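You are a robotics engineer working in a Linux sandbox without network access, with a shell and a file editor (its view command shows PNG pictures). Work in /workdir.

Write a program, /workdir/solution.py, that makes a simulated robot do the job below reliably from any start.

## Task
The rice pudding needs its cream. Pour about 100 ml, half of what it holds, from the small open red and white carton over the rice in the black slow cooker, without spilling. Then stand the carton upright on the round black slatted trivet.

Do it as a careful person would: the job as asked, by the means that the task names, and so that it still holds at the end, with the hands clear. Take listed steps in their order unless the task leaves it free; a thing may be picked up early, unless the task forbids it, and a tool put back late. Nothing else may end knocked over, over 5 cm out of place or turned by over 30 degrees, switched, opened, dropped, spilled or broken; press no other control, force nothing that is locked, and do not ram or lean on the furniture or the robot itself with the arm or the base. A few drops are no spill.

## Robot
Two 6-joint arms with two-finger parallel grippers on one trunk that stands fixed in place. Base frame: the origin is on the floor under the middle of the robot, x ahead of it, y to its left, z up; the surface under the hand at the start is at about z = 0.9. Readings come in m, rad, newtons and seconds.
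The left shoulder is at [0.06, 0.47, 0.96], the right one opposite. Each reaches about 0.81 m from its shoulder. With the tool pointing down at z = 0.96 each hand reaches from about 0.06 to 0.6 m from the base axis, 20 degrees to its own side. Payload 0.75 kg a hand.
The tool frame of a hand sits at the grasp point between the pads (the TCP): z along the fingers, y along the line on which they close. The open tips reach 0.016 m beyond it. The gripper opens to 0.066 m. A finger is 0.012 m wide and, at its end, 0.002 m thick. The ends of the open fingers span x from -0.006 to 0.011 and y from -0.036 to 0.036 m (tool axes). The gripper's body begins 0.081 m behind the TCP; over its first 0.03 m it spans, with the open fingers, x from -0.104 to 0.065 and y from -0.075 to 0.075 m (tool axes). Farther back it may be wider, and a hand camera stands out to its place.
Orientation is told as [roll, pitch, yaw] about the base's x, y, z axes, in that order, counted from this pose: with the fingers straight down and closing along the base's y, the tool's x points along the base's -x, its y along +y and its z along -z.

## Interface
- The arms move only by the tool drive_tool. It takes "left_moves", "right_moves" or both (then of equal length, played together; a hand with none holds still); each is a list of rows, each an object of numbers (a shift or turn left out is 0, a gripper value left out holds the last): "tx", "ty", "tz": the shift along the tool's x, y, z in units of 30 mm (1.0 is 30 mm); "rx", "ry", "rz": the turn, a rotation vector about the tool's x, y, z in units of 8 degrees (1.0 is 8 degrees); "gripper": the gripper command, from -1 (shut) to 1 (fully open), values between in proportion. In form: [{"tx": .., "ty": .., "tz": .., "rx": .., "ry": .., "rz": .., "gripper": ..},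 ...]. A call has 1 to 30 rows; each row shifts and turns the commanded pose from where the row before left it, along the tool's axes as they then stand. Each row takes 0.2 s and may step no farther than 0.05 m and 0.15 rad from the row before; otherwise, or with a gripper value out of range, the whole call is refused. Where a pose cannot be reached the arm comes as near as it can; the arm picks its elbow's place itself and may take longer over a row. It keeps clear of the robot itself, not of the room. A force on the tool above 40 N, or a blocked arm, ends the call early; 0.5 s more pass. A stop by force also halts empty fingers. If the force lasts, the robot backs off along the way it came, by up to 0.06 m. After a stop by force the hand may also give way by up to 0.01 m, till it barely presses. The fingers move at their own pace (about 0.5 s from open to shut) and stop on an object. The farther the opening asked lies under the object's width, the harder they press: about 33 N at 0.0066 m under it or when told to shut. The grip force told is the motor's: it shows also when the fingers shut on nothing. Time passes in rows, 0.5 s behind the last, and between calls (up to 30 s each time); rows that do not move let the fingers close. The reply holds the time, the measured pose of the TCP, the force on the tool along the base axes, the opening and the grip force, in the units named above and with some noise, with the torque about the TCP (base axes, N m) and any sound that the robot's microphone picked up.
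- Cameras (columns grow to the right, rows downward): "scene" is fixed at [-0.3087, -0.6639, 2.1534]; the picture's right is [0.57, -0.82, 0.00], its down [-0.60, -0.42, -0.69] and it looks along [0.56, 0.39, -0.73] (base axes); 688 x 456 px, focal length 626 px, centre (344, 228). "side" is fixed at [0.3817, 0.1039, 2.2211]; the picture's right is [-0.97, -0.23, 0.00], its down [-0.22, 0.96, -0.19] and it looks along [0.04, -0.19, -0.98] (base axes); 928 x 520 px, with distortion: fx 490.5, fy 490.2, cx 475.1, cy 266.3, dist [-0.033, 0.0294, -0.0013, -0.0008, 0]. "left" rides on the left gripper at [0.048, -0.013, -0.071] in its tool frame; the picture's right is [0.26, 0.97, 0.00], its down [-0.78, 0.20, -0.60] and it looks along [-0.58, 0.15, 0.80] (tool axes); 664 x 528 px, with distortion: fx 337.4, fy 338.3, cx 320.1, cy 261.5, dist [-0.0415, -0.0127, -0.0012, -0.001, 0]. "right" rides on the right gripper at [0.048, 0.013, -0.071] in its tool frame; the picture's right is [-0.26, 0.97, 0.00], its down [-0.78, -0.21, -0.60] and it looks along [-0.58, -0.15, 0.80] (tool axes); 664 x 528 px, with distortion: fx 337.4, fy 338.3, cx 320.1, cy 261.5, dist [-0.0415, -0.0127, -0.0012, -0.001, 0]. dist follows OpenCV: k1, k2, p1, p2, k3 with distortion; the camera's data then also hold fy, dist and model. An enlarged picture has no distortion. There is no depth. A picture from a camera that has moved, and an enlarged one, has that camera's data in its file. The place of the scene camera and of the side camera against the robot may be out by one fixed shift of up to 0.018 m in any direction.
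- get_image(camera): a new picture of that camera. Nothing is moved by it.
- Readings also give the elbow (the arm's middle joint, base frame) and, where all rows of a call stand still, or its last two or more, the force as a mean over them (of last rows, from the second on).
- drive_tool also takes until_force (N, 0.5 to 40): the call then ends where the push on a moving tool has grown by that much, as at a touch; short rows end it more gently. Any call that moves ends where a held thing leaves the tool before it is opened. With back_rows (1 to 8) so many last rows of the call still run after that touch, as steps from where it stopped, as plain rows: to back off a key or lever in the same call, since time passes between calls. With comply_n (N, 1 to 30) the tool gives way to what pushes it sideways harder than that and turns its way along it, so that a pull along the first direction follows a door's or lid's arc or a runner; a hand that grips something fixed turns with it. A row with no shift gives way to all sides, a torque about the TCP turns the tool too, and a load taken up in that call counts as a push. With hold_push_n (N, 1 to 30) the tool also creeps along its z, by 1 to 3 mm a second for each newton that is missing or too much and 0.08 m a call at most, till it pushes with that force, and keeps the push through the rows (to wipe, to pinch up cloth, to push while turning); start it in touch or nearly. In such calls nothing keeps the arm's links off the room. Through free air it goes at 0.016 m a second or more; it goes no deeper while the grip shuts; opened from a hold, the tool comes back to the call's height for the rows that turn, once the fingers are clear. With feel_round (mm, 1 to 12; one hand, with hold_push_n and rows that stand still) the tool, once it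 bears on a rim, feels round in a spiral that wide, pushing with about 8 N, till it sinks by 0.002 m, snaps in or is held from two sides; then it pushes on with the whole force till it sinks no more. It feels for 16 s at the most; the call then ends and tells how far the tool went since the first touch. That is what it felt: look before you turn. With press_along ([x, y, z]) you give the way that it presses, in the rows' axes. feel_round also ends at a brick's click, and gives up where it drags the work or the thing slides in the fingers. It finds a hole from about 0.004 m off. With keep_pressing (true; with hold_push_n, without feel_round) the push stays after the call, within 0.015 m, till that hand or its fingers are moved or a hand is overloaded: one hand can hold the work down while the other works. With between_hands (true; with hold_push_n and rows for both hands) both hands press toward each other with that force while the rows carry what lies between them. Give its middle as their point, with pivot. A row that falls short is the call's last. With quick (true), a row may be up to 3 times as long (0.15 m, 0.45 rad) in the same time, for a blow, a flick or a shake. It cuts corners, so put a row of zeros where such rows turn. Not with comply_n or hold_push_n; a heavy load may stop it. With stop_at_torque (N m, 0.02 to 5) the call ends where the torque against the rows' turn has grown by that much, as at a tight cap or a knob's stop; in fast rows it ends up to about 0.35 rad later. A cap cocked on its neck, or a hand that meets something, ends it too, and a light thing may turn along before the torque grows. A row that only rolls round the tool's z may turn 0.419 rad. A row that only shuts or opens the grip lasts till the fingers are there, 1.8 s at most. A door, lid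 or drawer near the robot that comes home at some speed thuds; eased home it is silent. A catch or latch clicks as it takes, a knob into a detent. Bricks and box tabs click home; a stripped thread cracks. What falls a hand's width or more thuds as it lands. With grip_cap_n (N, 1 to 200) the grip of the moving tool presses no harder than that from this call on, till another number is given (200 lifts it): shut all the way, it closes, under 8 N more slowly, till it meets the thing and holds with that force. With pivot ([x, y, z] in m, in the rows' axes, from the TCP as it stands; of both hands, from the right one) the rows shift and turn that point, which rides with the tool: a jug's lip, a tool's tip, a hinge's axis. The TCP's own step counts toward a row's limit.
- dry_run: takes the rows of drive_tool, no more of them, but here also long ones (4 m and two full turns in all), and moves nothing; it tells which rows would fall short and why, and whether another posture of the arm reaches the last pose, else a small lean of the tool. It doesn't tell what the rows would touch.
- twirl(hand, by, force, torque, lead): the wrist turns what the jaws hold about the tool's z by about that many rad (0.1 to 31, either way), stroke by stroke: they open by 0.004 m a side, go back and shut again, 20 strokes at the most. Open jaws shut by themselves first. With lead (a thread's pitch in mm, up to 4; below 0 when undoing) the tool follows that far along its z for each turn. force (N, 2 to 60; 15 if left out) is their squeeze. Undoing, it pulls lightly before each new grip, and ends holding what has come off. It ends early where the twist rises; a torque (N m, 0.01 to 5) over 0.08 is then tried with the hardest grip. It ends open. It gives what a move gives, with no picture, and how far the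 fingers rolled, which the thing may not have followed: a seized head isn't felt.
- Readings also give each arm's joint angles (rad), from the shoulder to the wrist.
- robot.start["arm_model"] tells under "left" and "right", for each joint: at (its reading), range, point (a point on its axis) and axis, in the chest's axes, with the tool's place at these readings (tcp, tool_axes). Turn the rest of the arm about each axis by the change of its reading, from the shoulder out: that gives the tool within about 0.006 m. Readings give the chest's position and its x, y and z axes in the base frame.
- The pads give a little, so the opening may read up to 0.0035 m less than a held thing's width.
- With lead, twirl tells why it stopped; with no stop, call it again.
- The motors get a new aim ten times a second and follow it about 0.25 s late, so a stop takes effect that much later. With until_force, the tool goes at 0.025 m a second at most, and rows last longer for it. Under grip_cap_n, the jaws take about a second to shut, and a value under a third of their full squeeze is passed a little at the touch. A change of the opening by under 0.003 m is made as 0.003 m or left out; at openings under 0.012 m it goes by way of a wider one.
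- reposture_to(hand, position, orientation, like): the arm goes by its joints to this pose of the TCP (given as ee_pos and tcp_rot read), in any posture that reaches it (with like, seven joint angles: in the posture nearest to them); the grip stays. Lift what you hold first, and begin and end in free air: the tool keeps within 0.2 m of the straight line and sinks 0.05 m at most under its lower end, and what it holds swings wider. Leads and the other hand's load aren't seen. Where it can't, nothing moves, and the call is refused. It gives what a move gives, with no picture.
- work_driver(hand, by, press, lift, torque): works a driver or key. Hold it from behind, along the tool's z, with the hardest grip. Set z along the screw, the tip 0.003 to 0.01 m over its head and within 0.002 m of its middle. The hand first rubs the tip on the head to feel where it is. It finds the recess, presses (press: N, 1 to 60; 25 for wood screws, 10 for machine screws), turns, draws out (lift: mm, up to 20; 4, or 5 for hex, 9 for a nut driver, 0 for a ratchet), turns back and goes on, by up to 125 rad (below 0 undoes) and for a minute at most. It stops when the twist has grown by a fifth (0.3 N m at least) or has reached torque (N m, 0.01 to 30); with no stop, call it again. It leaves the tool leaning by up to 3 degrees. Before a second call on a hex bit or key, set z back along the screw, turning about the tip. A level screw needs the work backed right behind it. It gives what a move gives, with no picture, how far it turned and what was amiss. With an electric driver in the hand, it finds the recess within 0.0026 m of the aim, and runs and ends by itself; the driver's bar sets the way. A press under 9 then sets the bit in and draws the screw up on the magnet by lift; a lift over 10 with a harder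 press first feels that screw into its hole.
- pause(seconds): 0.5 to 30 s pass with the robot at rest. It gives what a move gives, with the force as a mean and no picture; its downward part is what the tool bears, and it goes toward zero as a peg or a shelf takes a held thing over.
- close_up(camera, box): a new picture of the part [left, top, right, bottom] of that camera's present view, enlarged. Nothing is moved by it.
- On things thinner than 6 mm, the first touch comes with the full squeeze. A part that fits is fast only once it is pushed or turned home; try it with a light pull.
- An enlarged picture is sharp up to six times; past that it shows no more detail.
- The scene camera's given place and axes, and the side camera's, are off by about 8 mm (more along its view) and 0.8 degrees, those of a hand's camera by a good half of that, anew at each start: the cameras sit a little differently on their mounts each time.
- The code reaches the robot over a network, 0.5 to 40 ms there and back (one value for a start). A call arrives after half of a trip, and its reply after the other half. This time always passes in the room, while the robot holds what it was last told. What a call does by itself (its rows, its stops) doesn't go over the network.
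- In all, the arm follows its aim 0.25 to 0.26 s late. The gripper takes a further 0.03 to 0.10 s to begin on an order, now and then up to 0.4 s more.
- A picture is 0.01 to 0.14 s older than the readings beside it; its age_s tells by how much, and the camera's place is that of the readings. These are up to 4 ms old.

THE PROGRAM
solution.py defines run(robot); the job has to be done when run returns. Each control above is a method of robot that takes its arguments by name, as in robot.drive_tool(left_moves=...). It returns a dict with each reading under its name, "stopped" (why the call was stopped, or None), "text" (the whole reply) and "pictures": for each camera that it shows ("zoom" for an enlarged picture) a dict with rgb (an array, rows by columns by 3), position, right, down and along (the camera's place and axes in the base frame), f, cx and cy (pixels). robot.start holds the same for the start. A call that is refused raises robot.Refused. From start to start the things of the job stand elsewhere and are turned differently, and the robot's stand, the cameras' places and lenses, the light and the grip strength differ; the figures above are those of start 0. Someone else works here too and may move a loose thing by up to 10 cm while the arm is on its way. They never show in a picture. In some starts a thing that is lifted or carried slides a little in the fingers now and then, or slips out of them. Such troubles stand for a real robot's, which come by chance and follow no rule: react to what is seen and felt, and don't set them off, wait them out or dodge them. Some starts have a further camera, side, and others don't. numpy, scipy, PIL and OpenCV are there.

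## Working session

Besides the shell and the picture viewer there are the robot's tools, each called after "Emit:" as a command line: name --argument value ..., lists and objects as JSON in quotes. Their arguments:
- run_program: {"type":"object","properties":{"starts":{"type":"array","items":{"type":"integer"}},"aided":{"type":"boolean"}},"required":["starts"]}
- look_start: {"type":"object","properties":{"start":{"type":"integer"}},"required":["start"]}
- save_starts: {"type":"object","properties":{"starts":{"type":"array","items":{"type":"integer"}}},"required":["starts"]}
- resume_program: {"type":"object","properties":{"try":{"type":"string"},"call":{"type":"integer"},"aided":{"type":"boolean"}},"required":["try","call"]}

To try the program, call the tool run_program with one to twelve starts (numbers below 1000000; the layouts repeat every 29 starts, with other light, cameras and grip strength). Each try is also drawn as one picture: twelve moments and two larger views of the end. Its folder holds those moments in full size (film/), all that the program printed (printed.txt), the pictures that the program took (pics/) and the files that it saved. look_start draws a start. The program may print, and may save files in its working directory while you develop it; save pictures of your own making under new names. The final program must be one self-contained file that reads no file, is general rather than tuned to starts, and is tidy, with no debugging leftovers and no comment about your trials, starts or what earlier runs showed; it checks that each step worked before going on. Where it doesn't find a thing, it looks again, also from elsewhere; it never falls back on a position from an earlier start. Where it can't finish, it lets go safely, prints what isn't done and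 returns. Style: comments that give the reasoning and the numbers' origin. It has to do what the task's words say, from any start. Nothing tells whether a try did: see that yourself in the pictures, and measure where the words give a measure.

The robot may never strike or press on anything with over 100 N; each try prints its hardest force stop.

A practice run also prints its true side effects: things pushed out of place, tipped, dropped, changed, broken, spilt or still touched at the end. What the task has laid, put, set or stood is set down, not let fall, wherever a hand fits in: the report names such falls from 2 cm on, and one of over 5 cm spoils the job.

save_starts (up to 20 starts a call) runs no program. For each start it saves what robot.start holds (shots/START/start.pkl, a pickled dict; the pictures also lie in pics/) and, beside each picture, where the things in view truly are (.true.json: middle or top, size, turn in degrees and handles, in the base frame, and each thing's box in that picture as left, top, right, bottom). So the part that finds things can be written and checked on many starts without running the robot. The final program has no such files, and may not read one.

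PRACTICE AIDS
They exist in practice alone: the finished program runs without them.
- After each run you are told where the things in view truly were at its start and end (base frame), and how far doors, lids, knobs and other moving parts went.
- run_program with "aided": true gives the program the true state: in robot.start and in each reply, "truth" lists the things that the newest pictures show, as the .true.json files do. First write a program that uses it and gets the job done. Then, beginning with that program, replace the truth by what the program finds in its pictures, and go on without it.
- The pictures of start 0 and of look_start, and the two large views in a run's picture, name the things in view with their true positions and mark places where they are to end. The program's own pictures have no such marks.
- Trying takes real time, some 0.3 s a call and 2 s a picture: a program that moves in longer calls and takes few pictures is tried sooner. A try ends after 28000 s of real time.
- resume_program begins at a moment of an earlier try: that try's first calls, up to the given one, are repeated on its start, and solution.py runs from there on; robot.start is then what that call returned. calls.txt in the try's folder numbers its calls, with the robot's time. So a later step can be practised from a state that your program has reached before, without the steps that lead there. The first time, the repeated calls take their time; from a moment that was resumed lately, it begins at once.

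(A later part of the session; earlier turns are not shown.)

View /workdir/dev/a.png

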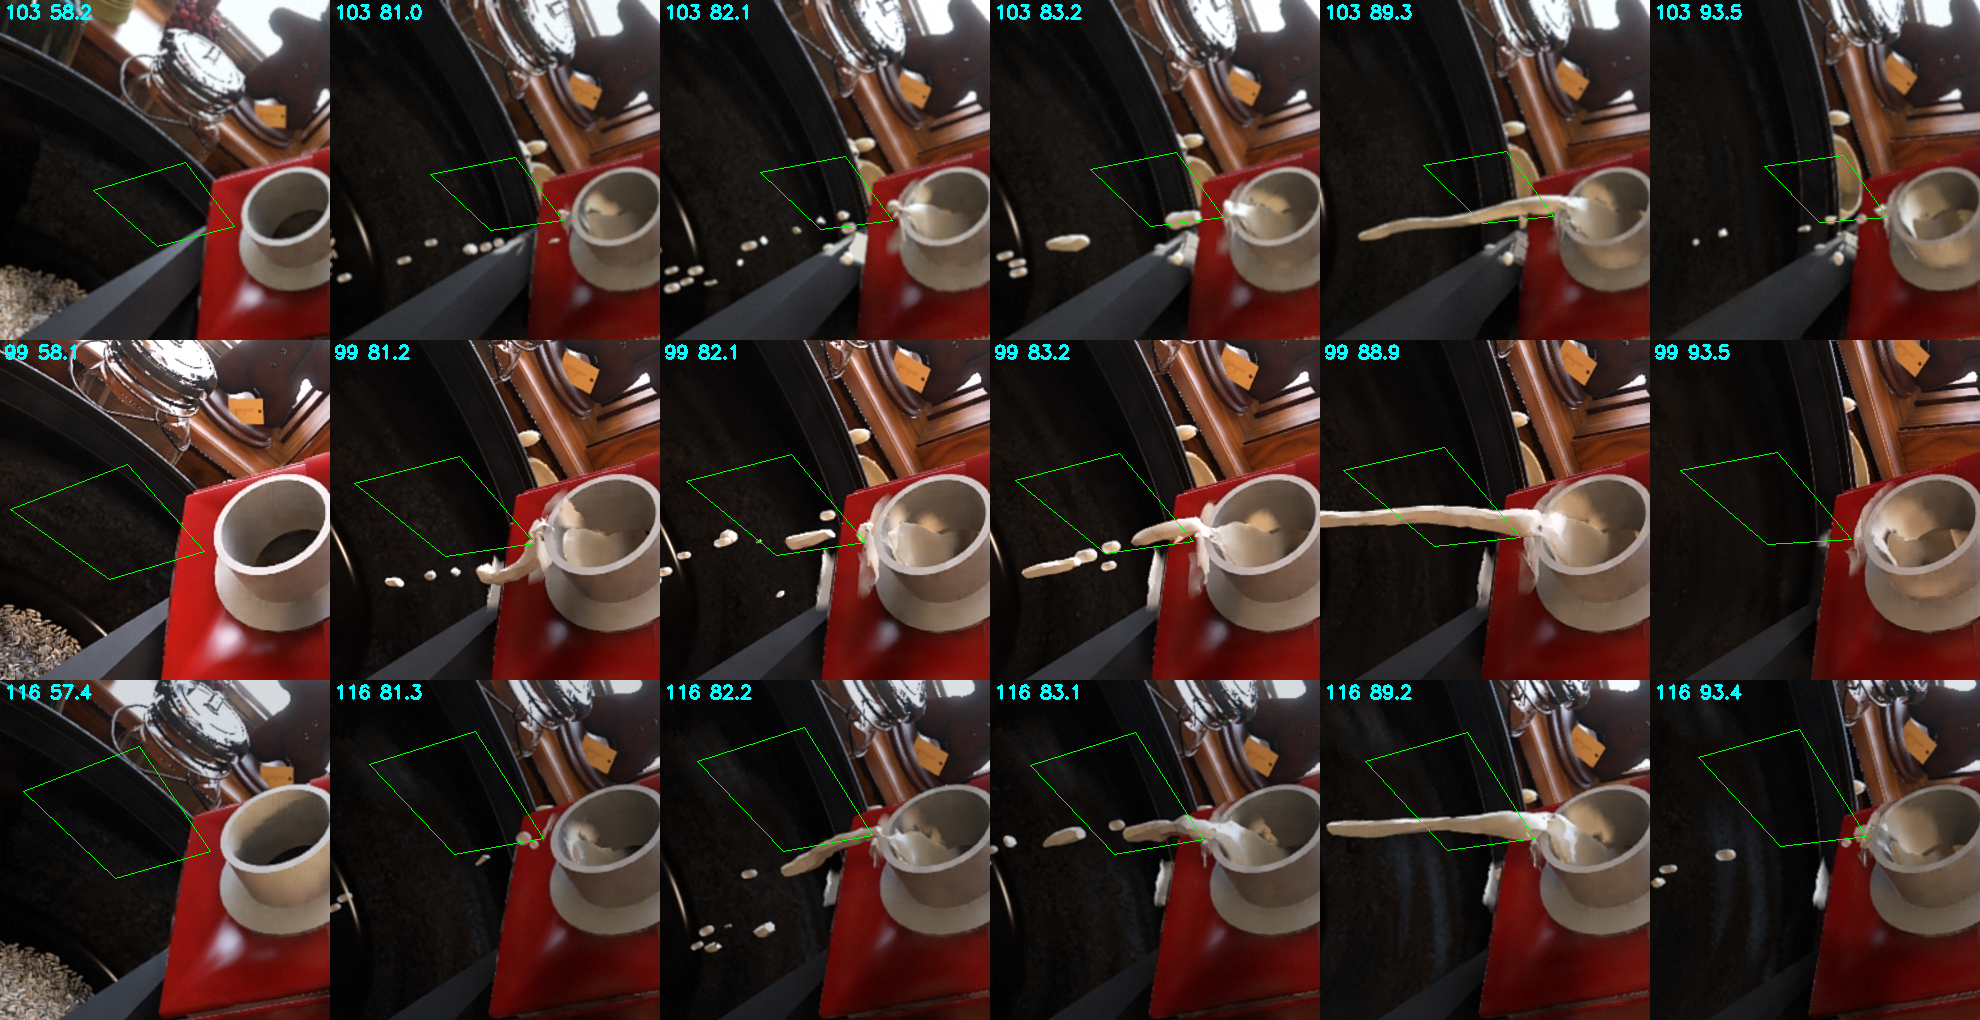

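```bash
cd /workdir/dev; cat mk2.sh; wc -l parts/*; cat parts/0_head.py parts/1_vision.py
```

```text
# usage: mk2.sh [extra.py ...]  -> solution.py with harness;  mk2.sh final -> clean
cd /workdir/dev
if [ "$1" = final ]; then cat parts/*.py > ../solution.py; else cat parts/*.py "$@" harness.py > ../solution.py; fi
  108 parts/0_head.py
  253 parts/1_vision.py
  166 parts/2_arm.py
  203 parts/3_steps.py
   45 parts/4_pour.py
  137 parts/5_run.py
  912 total
"""Pour half of the cream carton over the rice in the slow cooker, then stand it on the trivet.

Only the right arm reaches the cooker and only the left arm is sure to reach the trivet, so the
right hand pours and stands the carton on the counter between them, and the left hand takes it on.

Lengths are in m and angles in degrees unless they are joint angles (rad). Poses are 4 x 4 matrices
in the base frame. The sizes of things and fingers were measured in the hand cameras' pictures.
"""
import itertools

import cv2
import numpy as np
from scipy.linalg import block_diag
from scipy.optimize import least_squares
from scipy.spatial.transform import Rotation

UP = np.array([0.0, 0.0, 1.0])
COUNTER = 0.9

# The carton's frame stands at the middle of its foot. Its walls bulge, and folded flaps on
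# the two y faces make the flat top a little oblong. The spout is in the middle of the top.
BODY, BULGE, TOP, TOP_HALF = 0.0265, 0.002, 0.1205, np.array([0.0269, 0.0284, 0.0])
SPOUT_RADIUS, SPOUT_TOP = 0.0102, 0.133

RICE_RADIUS, RICE_LEVEL = 0.067, 0.945
TRIVET_RADIUS, TRIVET_RIM, TRIVET_TOP, SLAT_PITCH = 0.09, 0.0085, 0.918, 0.0205

# Straight edges of a finger in tool axes, y counted outward from its pad: the tip, the three
# long edges that leave it, and two sides of the window in its inner face.
FINGER_EDGES = np.array([
    [[0.0096, 0.0000, 0.0150], [-0.0005, 0.0000, 0.0151]],
    [[-0.0005, 0.0000, 0.0151], [-0.0232, 0.0062, -0.0491]],
    [[0.0090, -0.0009, 0.0193], [0.0190, 0.0221, -0.0320]],
    [[0.0096, 0.0000, 0.0150], [0.0194, 0.0056, -0.0372]],
    [[0.0033, 0.0018, -0.0034], [-0.0145, 0.0068, -0.0523]],
    [[0.0033, 0.0018, -0.0034], [0.0106, 0.0059, -0.0415]]])


class Trouble(Exception):
    """A step did not work."""


# ---------------------------------------------------------------------------------- geometry

def turn(vector):
    return Rotation.from_rotvec(vector).as_matrix()


def turn_vector(matrix):
    return Rotation.from_matrix(matrix[:3, :3]).as_rotvec()


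def unit(v):
    return v / np.linalg.norm(v, axis=-1, keepdims=True)


def frame(position=(0, 0, 0), axes=np.eye(3)):
    pose = np.eye(4)
    pose[:3, :3], pose[:3, 3] = axes, position
    return pose


def upright(position, yaw=0.0):
    return frame(position, turn(UP * np.radians(yaw)))


def heading(direction):
    return np.degrees(np.arctan2(direction[1], direction[0]))


def tilt(pose):
    return np.degrees(np.arccos(np.clip(pose[2, 2], -1, 1)))


def apart(a, b):
    """Horizontal distance."""
    return np.linalg.norm((np.asarray(a) - b)[..., :2], axis=-1)


def carried(pose, points):
    return points @ pose[:3, :3].T + pose[:3, 3]


def hand(position, azimuth, pitch, roll=0.0):
    """Tool pose with the camera on top: fingers toward azimuth, pitched down, rolled to the left."""
    level = np.array([[0.0, 0, 1], [0, -1, 0], [1, 0, 0]])
    return frame(position, Rotation.from_euler("ZYX", [azimuth, pitch, -roll], degrees=True).as_matrix() @ level)


def grid(*axes):
    return np.stack(np.meshgrid(*axes, indexing="ij"), -1).reshape(-1, len(axes))


def ring(radius, z, n):
    """Points and tangents of a level circle."""
    a = np.arange(n) * 2 * np.pi / n
    return np.c_[radius * np.cos(a), radius * np.sin(a), np.full(n, z)], np.c_[-np.sin(a), np.cos(a), np.zeros(n)]


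def segment(a, b, n):
    """Points and tangents of a straight edge, short of its corners."""
    return a + np.outer(np.linspace(0.1, 0.9, n), b - a), np.tile(unit(b - a), (n, 1))


def joined(edges):
    return [np.vstack(part) for part in zip(*edges)]


# ------------------------------------------------------------------------------------ vision

class View:
    """A picture and its camera, whose given pose is put right by `correction`."""

    def __init__(self, picture, correction=np.eye(4)):
        self.rgb = picture["rgb"].astype(np.float32)
        self.eye = carried(correction, np.array(picture["position"]))
        self.axes = correction[:3, :3] @ np.c_[picture["right"], picture["down"], picture["along"]]
        self.focal = np.array([picture["f"], picture.get("fy", picture["f"])])
        self.centre = np.array([picture["cx"], picture["cy"]])
        self.dist = picture.get("dist", np.zeros(5))
        self.slopes = {}

    def project(self, points):
        d = (points - self.eye) @ self.axes
        z = np.maximum(d[..., 2], 1e-3)
        x, y = d[..., 0] / z, d[..., 1] / z
        k1, k2, p1, p2, _ = self.dist
        r2 = np.minimum(x * x + y * y, 2.0)  # the lens formula folds back far outside the picture
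        k = 1 + k1 * r2 + k2 * r2 * r2
        return self.centre + self.focal * np.stack([x * k + 2 * p1 * x * y + p2 * (r2 + 2 * x * x),
                                                    y * k + 2 * p2 * x * y + p1 * (r2 + 2 * y * y)], -1)

    def sees(self, points):
        uv = self.project(points)
        return (uv > 0).all(-1) & (uv < self.rgb.shape[1::-1]).all(-1)

    def pixels_per_m(self, point):
        return self.focal[0] / max((point - self.eye) @ self.axes[:, 2], 0.02)

    def sample(self, image, points):
        """Values of `image` at an array of points (n, m, 3); 0 outside the picture."""
        uv = np.clip(self.project(points), -1e4, 1e4).astype(np.float32)
        return np.concatenate([cv2.remap(image, uv[i:i + 30000], None, cv2.INTER_LINEAR)
                               for i in range(0, len(uv), 30000)])

    def steps(self, points, tangents, blur):
        """The step of each colour across edges, toward the right of their tangents.

        The square root of the brightness lets edges in shadow count, too. blur is in pixels.
        """
        blur = round(max(blur, 1.0), 1)
        if blur not in self.slopes:
            soft = cv2.GaussianBlur(np.sqrt(self.rgb / 255), (0, 0), blur)
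            self.slopes[blur] = [cv2.Sobel(soft, -1, *d) * (blur * 2.5 / 8) for d in ((1, 0), (0, 1))]
        along = unit(self.project(points + 1e-4 * tangents) - self.project(points) + 1e-12)
        du, dv = (self.sample(slope, points) for slope in self.slopes[blur])
        return dv * along[..., :1] - du * along[..., 1:]

    def plan(self, around, reach, cell):
        """The picture laid on the level plane through `around`: points and their colours."""
        steps = np.arange(-reach, reach + 1e-6, cell)
        points = (around + grid(steps, steps, [0])).reshape(len(steps), len(steps), 3)
        return points, self.sample(self.rgb, points)


def climb(score, x, spread, rounds=8, tries=300):
    """Maximise a score of many guesses at once, by drawing anew round the best eighth."""
    rng = np.random.default_rng(0)
    root = np.diag(spread)
    for _ in range(rounds):
        guesses = x + rng.standard_normal((tries, len(x))) @ root.T
        best = guesses[np.argsort(score(guesses))[-tries // 8:]]
        scatter = (best - x).T @ (best - x) / len(best)
        x, root = best.mean(0), np.linalg.cholesky(0.8 * scatter + 0.2 * root @ root.T)
    return x, score(x[None])[0]


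def support(steps, half):
    """Mean support of edge points, 0 to 1. It saturates, so no one strong edge can pull a fit."""
    steps = np.maximum(steps, 0)
    return (steps / (steps + half)).mean(-1)


def disc_mean(image, inner, outer):
    n = int(np.ceil(outer))
    r = np.hypot(*np.mgrid[-n:n + 1, -n:n + 1])
    kernel = ((r >= inner) & (r <= outer)).astype(np.float32)
    return cv2.filter2D(image.astype(np.float32), -1, kernel / kernel.sum(), borderType=cv2.BORDER_CONSTANT)


def best_of(points, scores):
    i = np.unravel_index(scores.argmax(), scores.shape)
    return points[i], scores[i]


def fit_fingers(views, opening):
    """How far a hand camera sits off its given place, from views (tool frame) of the open fingers."""
    points, tangents = joined([segment(*(edge + [0, opening / 2, 0]) * [1, side, 1], 10)
                               for side in (1, -1) for edge in FINGER_EDGES])

    def score(shifts, blur):
        return np.mean([support(np.linalg.norm(view.steps(points - shifts[:, None], tangents, blur), axis=2), 0.03)
                        for view in views], 0)

    # The mount is off by about 4 mm each way; three times that is searched.
    shifts = grid(*[np.arange(-0.012, 0.0121, 0.001)] * 3)
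    shift = shifts[score(shifts, 3.0).argmax()]
    return climb(lambda s: score(s, 1.2), shift, [0.001] * 3, rounds=5)


def carton_edges(eye):
    """The carton's edges as seen from `eye` (its frame): points, tangents, and how many of the
    first of them are outline, with the carton on their right."""
    z = np.linspace(0.008, 0.105, 14)
    flange = ring(0.016, TOP + 0.002, 20)
    near = flange[0][:, :2] @ eye[:2] > 0
    outline, walls = [], []
    inner = [ring(SPOUT_RADIUS, SPOUT_TOP, 14), (flange[0][near], flange[1][near])]
    for k in range(4):
        out, along, _ = turn(UP * k * np.pi / 2).T
        left, middle, right = ((out + u * along) * TOP_HALF + UP * TOP for u in (1, 0, -1))
        if eye @ out < BODY:
            outline.append(segment(left, right, 10))
        else:
            outline.append(segment((out + along) * BODY, (out - along) * BODY, 10))
            inner.append(segment(left, right, 10))
            if k % 2:  # the flap: a triangle that hangs 25 mm down the wall
                inner += [segment(0.9 * end + 0.1 * middle, middle - 0.025 * UP, 5) for end in (left, right)]
        for u in np.linspace(-1, 1, 7):
            belly = BULGE * (1 - u * u) * np.sin(np.pi * z / TOP)
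            walls.append((out + u * along) * BODY + np.outer(belly, out) + np.outer(z, UP))
    walls = np.array(walls)
    bearing = (walls - eye) @ np.cross(UP, eye) / ((eye - walls)[..., :2] @ eye[:2])
    for outermost, way in ((bearing.argmax(0), -UP), (bearing.argmin(0), UP)):
        outline.append((walls[outermost, np.arange(len(z))], np.tile(way, (len(z), 1))))
    return *joined(outline + inner), sum(len(points) for points, _ in outline)


def fit_carton(view, guess, slack=0.012, pads=None):
    """The carton's pose from its edges, and their support; slack is how far off the guess may be.

    Given the tool's pose as `pads`, it is only let slide and turn in their plane. Red and white
    are both bright in the red channel, so that channel gives the outline.
    """
    middle = UP * TOP * 0.7
    centre, axes = carried(guess, middle), guess[:3, :3]
    if pads is None:  # depth is less sure than the other two ways, and yaw (rad) less than lean
        sight = unit(centre - view.eye)
        play = block_diag(slack * (np.eye(3) + np.outer(sight, sight)), np.diag([0.06, 0.06, 12 * slack]))
    else:
        play = block_diag(slack * pads[:3, [0, 2]].T, 0.08 * pads[:3, 1] @ axes)
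    x = np.zeros(len(play))

    def pose():
        turned = axes @ turn(x @ play[:, 3:])
        return frame(centre + x @ play[:, :3] - turned @ middle, turned)

    for blur, share in ((slack / 3, 1.0), (0.0015, 0.3), (0.0005, 0.1)):
        points, tangents, n = carton_edges(carried(np.linalg.inv(pose()), view.eye))

        def score(guesses):
            shifts, turns = np.hsplit(guesses @ play, 2)
            turned = (axes @ turn(turns)).transpose(0, 2, 1)
            steps = view.steps((centre + shifts)[:, None] + (points - middle) @ turned, tangents @ turned,
                               blur * view.pixels_per_m(centre))
            doubt = 0.003 * ((turns[:, :2] / 0.06) ** 2).sum(1) * (pads is None)
            return support(np.c_[steps[:, :n, 0], np.abs(steps[:, n:]).max(2)], 0.15) - doubt

        x, quality = climb(score, x, np.full(len(x), share))
    return pose(), quality


def best_fit(view, guesses, **options):
    return max((fit_carton(view, guess, **options) for guess in guesses), key=lambda fit: fit[1])


def carton_colours(view, feet):
    """For each foot, 0 to 1: would a carton there be red and white, with dark counter beside it?"""
    inside = np.vstack([grid([-0.015, 0.015], [-0.015, 0.015], np.linspace(0.005, TOP, 10)), ring(0.022, TOP, 16)[0]])
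    r, g, b = np.moveaxis(view.sample(view.rgb, feet[:, None] + inside), -1, 0)
    red = (r > 70) & (r - g > 0.25 * r) & (r - g > 4 * (g - b))  # the last term shuts out wood
    white = (r > 70) & (np.minimum(g, b) > 0.65 * r)
    offsets = grid([-0.052, 0.052], np.linspace(0, TOP, 6))
    beside = feet[:, None] + offsets[:, :1] * unit(np.cross(UP, feet - view.eye))[:, None] + offsets[:, 1:] * UP
    dark = view.sample(view.rgb, beside)[..., 0] < 0.6 * np.median(r, 1)[:, None]
    both = np.minimum(red.mean(1) / 0.15, 1) * np.minimum(white.mean(1) / 0.15, 1)
    return (red | white).mean(1) ** 2 * both * dark.mean(1)


def find_carton(view, around, reach):
    """The likeliest foot of the upright carton on the level of `around`, or None."""
    steps = np.arange(-reach, reach + 1e-6, 0.008)
    feet = around + grid(steps, steps, [0])
    foot, score = best_of(feet, carton_colours(view, feet))
    return foot if score > 0.5 else None


def find_rice(view, around, reach):
    """The middle of the rice, or None: a bright, grainy disc in a ring of black."""
    cell = 0.002
    points, rgb = view.plan(np.r_[around[:2], RICE_LEVEL], reach + 0.13, cell)
    light = np.sqrt(rgb.min(2) / 255)
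    smooth = cv2.GaussianBlur(light, (0, 0), 2)
    rice = (smooth > 0.42) & (cv2.GaussianBlur(np.abs(light - smooth), (0, 0), 3) > 0.008)
    black = view.sees(points) & (rgb.max(2) < 70) & (rgb[..., 0] - rgb[..., 2] < 12)
    place, score = best_of(points, disc_mean(rice, 0, RICE_RADIUS / cell) * disc_mean(black, 0.075 / cell, 0.125 / cell))
    return place if score > 0.3 else None


def find_trivet(view, around, reach):
    """The middle of the trivet's top, or None: a disc of stripes at the slats' pitch, any way round."""
    cell = 0.003
    points, rgb = view.plan(np.r_[around[:2], TRIVET_TOP], reach + TRIVET_RADIUS, cell)
    blue = np.log(rgb[..., 2] + 8)  # grey slats stand out best from brown wood in blue
    contrast = np.clip((blue - cv2.GaussianBlur(blue, (0, 0), 0.01 / cell)) / 0.15, -1, 1) * view.sees(points)
    power = np.zeros(blue.shape)
    for way in np.radians(np.arange(0, 180, 10)):
        phase = points[..., :2] @ [np.cos(way), np.sin(way)] * 2 * np.pi / SLAT_PITCH
        wave = [cv2.GaussianBlur(contrast * f(phase), (0, 0), 0.016 / cell) for f in (np.cos, np.sin)]
        power = np.maximum(power, disc_mean(np.hypot(*wave) ** 2, 0, 0.08 / cell))
    place, score = best_of(points, np.sqrt(power))
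    if score < 0.28:  # whole, the slats give about 0.5; wood and the other things up to 0.23
        return None

    # The stripes give the middle only roughly where a part is hidden; the rim gives it exactly.
    outer, inner = ring(TRIVET_RADIUS, 0, 60), ring(TRIVET_RADIUS - TRIVET_RIM, 0, 60)
    rim, tangents = joined([(outer[0], -outer[1]), inner])
    x = np.zeros(2)
    for blur, spread in ((0.003, 0.015), (0.001, 0.002)):
        def score_rim(shifts):
            middles = place + np.c_[shifts, np.zeros(len(shifts))]
            return support(view.steps(middles[:, None] + rim, tangents, blur * view.pixels_per_m(place))[..., 2], 0.03)

        x, _ = climb(score_rim, x, [spread] * 2)
    place = place + np.r_[x, 0]
    return place if view.sees(place + rim).all() else None




def find_handle(view, trivet):
    """Points of light wood near the trivet at the height of the carton's top: the strainer's handle
    reaches out there. The counter is of the same hue, but half as bright."""
    points, rgb = view.plan(np.r_[trivet[:2], TRIVET_TOP + SPOUT_TOP], 0.2, 0.002)
    r, g, b = np.moveaxis(rgb, -1, 0)
    wood = (r > 1.5 * np.median(r[view.sees(points)])) & (r - b > 0.2 * r) & (r - g < 3 * (g - b))
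    _, patches = cv2.connectedComponents(cv2.morphologyEx(wood.astype(np.uint8), cv2.MORPH_OPEN, np.ones((5, 5))))
    # The wooden floor and the carton's shaded wall stay on the robot's side of the camera.
    rooted = patches[points[..., 0] > view.eye[0] + 0.06]
    return points[np.isin(patches, rooted[rooted > 0])]


def below_lip(view, carton):
    """Which 0.5 mm squares are light in a window 0.02 m wide just under the lip of the tipped carton.
    The crock behind is black, and the carton's top, being red, is dark in green."""
    axis = carton[:3, 2]
    down = unit(axis * axis[2] - UP)
    lip = carried(carton, UP * SPOUT_TOP) + SPOUT_RADIUS * down
    out, drop = np.meshgrid(np.arange(-0.003, 0.017, 0.0005), np.arange(0.003, 0.023, 0.0005))
    light = view.sample(view.rgb, lip + out[..., None] * axis + drop[..., None] * down)[..., 1] > 90
    return cv2.morphologyEx(light.astype(np.uint8), cv2.MORPH_OPEN, np.ones((3, 3))) > 0  # drops thin glints
```

```bash
cd /workdir/dev; cat parts/2_arm.py parts/3_steps.py
```

```text
# -------------------------------------------------------------------------------------- arms

class Arm:
    """One arm, worked in true poses.

    The joints read a few degrees wrong, which puts the hand 1 to 2 cm and several degrees off.
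    `offsets` (true less read angle) are learnt from sightings of the carton, which is known to
    stand upright. `lead` is added to the command to make up for what the soft joints lag.
    """

    JOINTS = [0, 1, 3, 4, 5, 6]  # of the seven that are listed, the third is fixed
    # Measured as command less reading (rad): each joint trails by SAG, and by FRICTION the way it turns.
    SAG = np.array([0.0, -0.009, -0.003, 0.006, 0.0, -0.003])
    FRICTION = np.array([0.0, 0.011, 0.007, 0.003, 0.003, 0.003])

    def __init__(self, robot, side):
        self.robot, self.side, self.reading = robot, side, robot.start
        model = robot.start["arm_model"][side]
        chest = frame(robot.start["chest position"], np.array(robot.start["chest axes"]).T)
        self.rest, self.limits, points, axes = (np.array(model[key])[self.JOINTS]
                                                for key in ("at", "range", "point", "axis"))
        self.points, self.axes = carried(chest, points), unit(axes @ chest[:3, :3].T)
        self.tool = chest @ frame(model["tcp"], np.array(model["tool_axes"]).T)
        self.offsets, self.camera_shift = np.zeros(6), np.zeros(3)
        self.lead, self.turning = self.SAG, np.zeros(6)
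        self.goal, self.sent = self.joints(), self.read_pose()
        self.sightings, self.finger_views = [], []
        self.held = None  # the carton's pose in the tool frame
        self.taken_from = None  # where it stood, and which way the fingers pointed
        self.note_fingers(robot.start["pictures"][side])

    def read(self, name):
        return self.reading[f"{self.side}_{name}"]

    def joints(self):
        return np.array(self.read("joint angles"))[self.JOINTS]

    def read_pose(self):
        return frame(self.read("ee_pos"), Rotation.from_euler("xyz", self.read("tcp_rot")).as_matrix() * [-1, 1, -1])

    def chain(self, angles):
        """The tool's pose and Jacobian at these joint angles."""
        moved, points, axes = np.eye(4), [], []
        for point, axis, rotation in zip(self.points, self.axes, turn(self.axes * (angles - self.rest)[:, None])):
            points.append(carried(moved, point))
            axes.append(moved[:3, :3] @ axis)
            moved = moved @ frame(point - rotation @ point, rotation)
        pose = moved @ self.tool
        return pose, np.c_[np.cross(axes, pose[:3, 3] - points), axes].T

    def true_pose(self, readings):
        return self.chain(readings + self.offsets)[0]

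    def pose(self):
        return self.true_pose(self.joints())

    def solve(self, pose, readings):
        """The joint readings, near the given ones, at which the tool truly has this pose."""
        for _ in range(100):
            now, jacobian = self.chain(readings + self.offsets)
            miss = np.r_[pose[:3, 3] - now[:3, 3], turn_vector(pose @ np.linalg.inv(now))]
            if np.linalg.norm(miss) < 1e-4:
                return readings
            step = np.linalg.solve(jacobian.T @ jacobian + 1e-4 * np.eye(6), jacobian.T @ miss)
            readings = np.clip(readings + step * min(1, 0.3 / np.abs(step).max()), *self.limits.T)
        raise Trouble(f"the {self.side} hand cannot reach {pose[:3, 3].round(2)}")

    def drive(self, path):
        """Send a path of joint readings as rows, each a step in the axes of the pose before it."""
        for first in range(0, len(path), 30):
            rows, goal, sent = [], self.goal, self.sent
            for readings in path[first:first + 30]:
                # A joint that turns round takes up its friction over three rows or more.
                self.turning = np.clip(self.turning + np.clip((readings - goal) / 0.005, -0.7, 0.7), -1, 1)
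                pose = self.chain(readings + self.lead + self.FRICTION * self.turning)[0]
                step = np.linalg.inv(sent) @ pose
                numbers = np.r_[step[:3, 3] / 0.03, turn_vector(step) / np.radians(8)]
                rows.append(dict(zip(("tx", "ty", "tz", "rx", "ry", "rz"), numbers.tolist())))
                goal, sent = readings, pose
            self.reading = self.robot.drive_tool(**{f"{self.side}_moves": rows})
            self.goal, self.sent = goal, sent
            if self.reading["stopped"]:  # the robot then commands the pose that it stopped in
                self.goal, self.sent = self.joints(), self.read_pose()
                raise Trouble(f"the {self.side} arm stopped: {self.reading['stopped']}")

    def move(self, *poses, speed=0.15, spin=25.0):
        """Go straight through the poses, easing in and out, at no more than speed (m/s) and spin (deg/s)."""
        poses = [self.true_pose(self.goal), *poses]
        legs = [(b[:3, 3] - a[:3, 3], turn_vector(b @ np.linalg.inv(a))) for a, b in zip(poses, poses[1:])]
        times = np.cumsum([0] + [max(np.linalg.norm(shift) / speed, np.degrees(np.linalg.norm(rotation)) / spin, 0.01)
                                 for shift, rotation in legs])
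        path = [self.goal]
        for share in np.interp(eased(times[-1]) * times[-1], times, np.arange(len(times))):
            i = min(int(share), len(legs) - 1)
            shift, rotation = (part * (share - i) for part in legs[i])
            path.append(self.solve(frame(poses[i][:3, 3] + shift, turn(rotation) @ poses[i][:3, :3]), path[-1]))
        if np.abs(np.diff(path, axis=0)).max() > 0.5:
            raise Trouble(f"the {self.side} wrist would flip on its way")
        self.drive(path[1:])

    def swing(self, pose):
        """Go by the joints to a pose with the camera on top.

        That is half a turn of the last joint from its middle, so only just within its range. The
        seeds bend the wrist toward the robot's middle line, which takes some of the turn off it.
        """
        seed = {"right": [0.3, 0, 1.6, 0.8, 1.0, 2.2], "left": [1.2, 0, 1.6, -1.0, 1.2, -2.0]}[self.side]
        change = self.solve(pose, np.array(seed)) - self.goal
        # No row may exceed 0.05 m or 0.15 rad, at 0.2 s a row; some room is left for the lead.
        rates = np.array([self.chain(self.goal + s * change)[1] @ change for s in np.linspace(0, 1, 9)])
        seconds = max(np.linalg.norm(rates[:, :3], axis=1).max() / 0.18, np.linalg.norm(rates[:, 3:], axis=1).max() / 0.6)
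        self.drive(self.goal + np.outer(eased(seconds), change))

    def allow_for_lag(self):
        """Let the next moves lead by what the joints still trail, as they do under a load."""
        self.lead = np.clip(self.lead + 0.8 * (self.goal - self.joints()), -0.04, 0.04)

    def grip(self, command, **options):
        self.reading = self.robot.drive_tool(**{f"{self.side}_moves": [{"gripper": command}] + [{}] * 3}, **options)

    def snap(self):
        """A picture, with the joint readings that belong to it."""
        picture = self.robot.get_image(camera=self.side)["pictures"][self.side]
        if self.held is None and len(self.finger_views) < 4:
            self.note_fingers(picture)
        return picture, self.joints()

    def view(self, shot):
        picture, readings = shot
        return View(picture, self.true_pose(readings) @ frame(self.camera_shift) @ np.linalg.inv(self.chain(readings)[0]))

    def note_fingers(self, picture):
        """Place the camera against the fingers: they clear the carton by only 4.5 mm a side."""
        self.finger_views.append(View(picture, np.linalg.inv(self.read_pose())))
        self.camera_shift, _ = fit_fingers(self.finger_views, self.read("grip_width"))

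    def learn_offsets(self, readings, carton, level):
        """Take in a sighting of the standing carton, and return its pose with the offsets improved.

        In every sighting it must stand upright on its level, and in the same place as in the one
        before. The robust loss lets the last rule go where somebody has moved it.
        """
        in_tool = np.linalg.inv(self.true_pose(readings)) @ carton
        self.sightings.append((readings, in_tool, level))
        likely = np.radians([1.0, 1.0, 1.0, 3.0, 2.0, 3.0])  # the wrist has the most play

        def misfit(offsets):
            poses = [self.chain(q + offsets)[0] @ seen for q, seen, _ in self.sightings]
            terms = [offsets / likely / 2]
            terms += [np.r_[pose[:2, 2] / 0.015, (pose[2, 3] - z) / 0.003] for pose, (_, _, z) in zip(poses, self.sightings)]
            terms += [np.r_[(carried(a, UP * TOP) - carried(b, UP * TOP))[:2] / 0.003,
                            np.sin(2 * turn_vector(a @ np.linalg.inv(b))[2]) / 0.06] for a, b in zip(poses, poses[1:])]
            return np.concatenate(terms)

        self.offsets = least_squares(misfit, self.offsets, loss="cauchy", x_scale=0.01).x
        return self.true_pose(readings) @ in_tool


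def eased(seconds):
    """Shares of a way for rows of 0.2 s, starting and ending softly. The fastest row is as fast
    as an even pace over `seconds` would be."""
    t = np.linspace(0, 1, max(int(np.ceil(1.3 * seconds / 0.2)), 3) + 1)
    pace = np.minimum(np.minimum(t[1:] + t[:-1], 2 - t[1:] - t[:-1]) / 0.44, 1)
    return np.cumsum(pace) / pace.sum()




# ------------------------------------------------------------------------------------- looking

MIDDLE, REACH = np.array([0.5, 0.0, COUNTER]), 0.6  # the part of the counter that the arms reach
LOOKOUTS = {"right": (-0.1, -0.3, 0.05), "left": (0.2, 0.0, 0.4)}  # y of three looks that cover an arm's part


def fixed_views(robot):
    for camera in ("scene", "side"):
        if camera in robot.start["pictures"]:
            yield View(robot.get_image(camera=camera)["pictures"][camera])


def look_down_at(arm, place):
    """Bring a place into view just beyond the fingertips, from above all that stands on the counter
    (the spoon's handle, at 1.15, is the highest)."""
    ahead = upright(np.r_[place[:2], 1.23], heading(place - arm.points[0]) + 12)
    arm.swing(ahead @ hand([-0.2, 0, 0], 0, 36, 15))


def search(arm, finder):
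    """Every place that `finder` makes out: first in the fixed cameras, then in the hand's."""
    def views():
        yield from fixed_views(arm.robot)
        for y in LOOKOUTS[arm.side]:
            look_down_at(arm, np.array([0.4, y, COUNTER]))
            yield arm.view(arm.snap())

    return (place for place in (finder(view, MIDDLE, REACH) for view in views()) if place is not None)


def locate_rice(arm):
    """A shot of the rice, and its place. The cooker's wall often hides it from the fixed cameras, so
    the hand looks along the back of the counter; a find counts when a second look, aimed at it, agrees."""
    for y in (-0.4, -0.6, -0.2, 0.0):
        place = np.array([0.72, y, RICE_LEVEL])
        look_down_at(arm, place)
        first = find_rice(arm.view(arm.snap()), place, 0.3)
        if first is not None and apart(first, arm.points[0]) < 0.8:
            look_down_at(arm, first)
            shot = arm.snap()
            second = find_rice(arm.view(shot), first, 0.05)
            if second is not None and apart(first, second) < 0.04:
                return shot, second
    raise Trouble("the rice in the slow cooker was not found")


def locate_trivet(arm):
    for place in search(arm, find_trivet):
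        return place
    raise Trouble("the trivet was not found")


def sight_carton(arm, expected):
    """The pose of the standing carton within 0.15 m of the expected one, on the same level, or None."""
    shot = arm.snap()
    view = arm.view(shot)
    level = TRIVET_TOP if expected[2, 3] > (COUNTER + TRIVET_TOP) / 2 else COUNTER
    foot = find_carton(view, np.r_[expected[:2, 3], level], 0.15)
    fits = [fit_carton(view, expected, slack=0.006)]
    if foot is not None:
        fits += [fit_carton(view, upright(foot, yaw)) for yaw in range(0, 180, 30)]
    carton, quality = max(fits, key=lambda fit: fit[1])
    if quality < 0.42 or tilt(carton) > 15:  # a true fit has 0.5 to 0.7
        return None
    return arm.learn_offsets(shot[1], carton, level)


def locate_carton(arm, places):
    """The carton's pose, from a close look at the first of these places that proves right."""
    for foot in places:
        if apart(foot, arm.points[0]) < 0.8:
            look_down_at(arm, foot)
            carton = sight_carton(arm, upright(foot))
            if carton is not None:
                return carton
    raise Trouble("the carton was not found standing within reach")


# -------------------------------------------------------------------------- taking and setting

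# Tool poses against the carton, on the way in to the grip. The grip is as low, and the tool as
# level, as the bracket under the gripper allows: it then clears the counter by 25 mm. At the last
# stop before it, the tips are 15 mm short of the carton.
WAY_IN = [hand([-0.16, 0, 0.26], 0, 38), hand([-0.10, 0, 0.16], 0, 22), hand([-0.058, 0, 0.11], 0, 22)]
GRIP = hand([0, 0, 0.091], 0, 22)
GRIP_FORCE = 18  # N; holds the 2 N carton on its side without denting it
CARRY_LEVEL = TRIVET_TOP + 0.022  # of the carton's foot


def facing(carton, azimuth):
    """The carton's pose, turned by quarters so that its x points most nearly along azimuth."""
    return carton @ upright(0, 90 * round((azimuth - heading(carton[:3, 0])) / 90))


def rise(arm):
    """Draw the hand back a little and up, clear of all that stands on the counter."""
    pose = arm.pose()
    if pose[2, 3] < 1.14:
        back = frame(-0.05 * unit(pose[:3, 2] * [1, 1, 0]) + 0.02 * UP) @ pose
        arm.move(back, frame(np.r_[back[:2, 3], 1.16], pose[:3, :3]), speed=0.08)


def line_up(arm, carton):
    """Come in stop by stop, looking anew at each, since somebody may move the carton meanwhile.
    Returns its pose once the open fingers are squarely before it."""
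    stop = 0
    for _ in range(12):
        # With the camera on top, the last joint allows the quarter turn left of the arm's own bearing.
        azimuth = heading(carton[:3, 3] - arm.points[0]) + 49
        if stop == 0:
            arm.swing(facing(carton, azimuth) @ WAY_IN[0])
        else:
            arm.move(facing(carton, azimuth) @ WAY_IN[stop], speed=0.1)
        before, carton = carton, sight_carton(arm, carton)
        if carton is None:
            raise Trouble("the carton is no longer where it was")
        if apart(before[:3, 3], carton[:3, 3]) > 0.025:
            rise(arm)
            stop = 0
            continue
        miss = np.linalg.inv(facing(carton, azimuth) @ WAY_IN[stop]) @ arm.pose()
        if stop:
            arm.allow_for_lag()
        if stop == 2 and abs(miss[1, 3]) < 0.003 and abs(turn_vector(miss)[0]) < np.radians(2.5):
            return carton
        stop = min(stop + 1, 2)
    raise Trouble(f"the {arm.side} hand could not line up with the carton")


def check_hold(arm, fresh=False):
    """See that the carton is in the fingers, and how it sits in them. Returns the view.

    A fresh grip may have moved it any way. Later it can only slide between the pads, and a fit is
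    taken over only where it differs by more than its own scatter of 3 mm and 3 degrees.
    """
    if arm.read("grip_width") < 0.045:  # it reads 0.054 on the carton
        arm.held = None
        raise Trouble(f"the carton is not in the {arm.side} hand")
    view, tool = arm.view(arm.snap()), arm.pose()
    known = tool @ arm.held
    carton, quality = fit_carton(view, known, slack=0.004) if fresh else fit_carton(view, known, slack=0.008, pads=tool)
    change = np.linalg.inv(known) @ carton
    slid = np.linalg.norm(carried(change, GRIP[:3, 3]) - GRIP[:3, 3]) > 0.003 or tilt(change) > 3
    if quality > 0.35 and (fresh or slid):
        arm.held = np.linalg.inv(tool) @ carton
    return view


def standing(arm, foot, azimuth):
    """The tool pose that has the held carton upright on `foot`, with the fingers along azimuth."""
    face = np.linalg.inv(arm.held)
    return upright(foot, azimuth - heading(face[:3, 2])) @ face


def pick_up(arm, carton):
    """Grip the carton and lift it to the carrying level."""
    carton = line_up(arm, carton)
    azimuth = heading(arm.pose()[:3, 2])
    arm.move(facing(carton, azimuth) @ GRIP, speed=0.04)
    arm.grip(-1, grip_cap_n=GRIP_FORCE)
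    arm.held, arm.taken_from = np.linalg.inv(arm.pose()) @ carton, (carton[:3, 3], azimuth)
    check_hold(arm, fresh=True)
    for _ in range(2):  # the second move makes up for the sag under the new load
        arm.move(standing(arm, np.r_[carton[:2, 3], CARRY_LEVEL], azimuth), speed=0.04)
        check_hold(arm)
        arm.allow_for_lag()


def set_down(arm, foot, azimuth):
    """Lower the carton onto `foot` from just above, let go and draw back. Returns its pose."""
    for height in (0.018, 0.006):
        check_hold(arm)
        arm.move(standing(arm, foot + UP * height, azimuth), speed=0.04)
        arm.allow_for_lag()
    # Aiming 4 mm too deep covers the error in height; the soft joints make that a light push.
    check_hold(arm)
    arm.move(standing(arm, foot - UP * 0.004, azimuth), speed=0.015)
    carton = arm.pose() @ arm.held
    if carton[2, 3] > foot[2] + 0.008:
        raise Trouble("something is under the carton")
    arm.grip(1)
    arm.held, arm.lead = None, arm.SAG
    face = facing(carton, azimuth)
    arm.move(face @ WAY_IN[2], speed=0.05)
    arm.move(face @ WAY_IN[1], face @ WAY_IN[0])
    return frame(np.r_[carton[:2, 3], foot[2]], carton[:3, :3])


def make_safe(arm):
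    """Stand a held carton back where it came from, and leave the hand open and up in free air."""
    if arm.held is not None and arm.read("grip_width") > 0.045:
        foot, azimuth = arm.taken_from
        # First up and toward the robot: the taller things all stand further back.
        clear = frame([-0.04, 0, 0.025]) @ arm.pose()
        level = max((clear @ arm.held)[2, 3], CARRY_LEVEL)
        arm.move(clear, *(standing(arm, np.r_[foot[:2], z], azimuth) for z in (level, CARRY_LEVEL)), speed=0.08)
        set_down(arm, foot, azimuth)
    elif arm.read("grip_width") < 0.06 or arm.pose()[2, 3] < 1.14:
        arm.grip(1)
        arm.held = None
        rise(arm)
```

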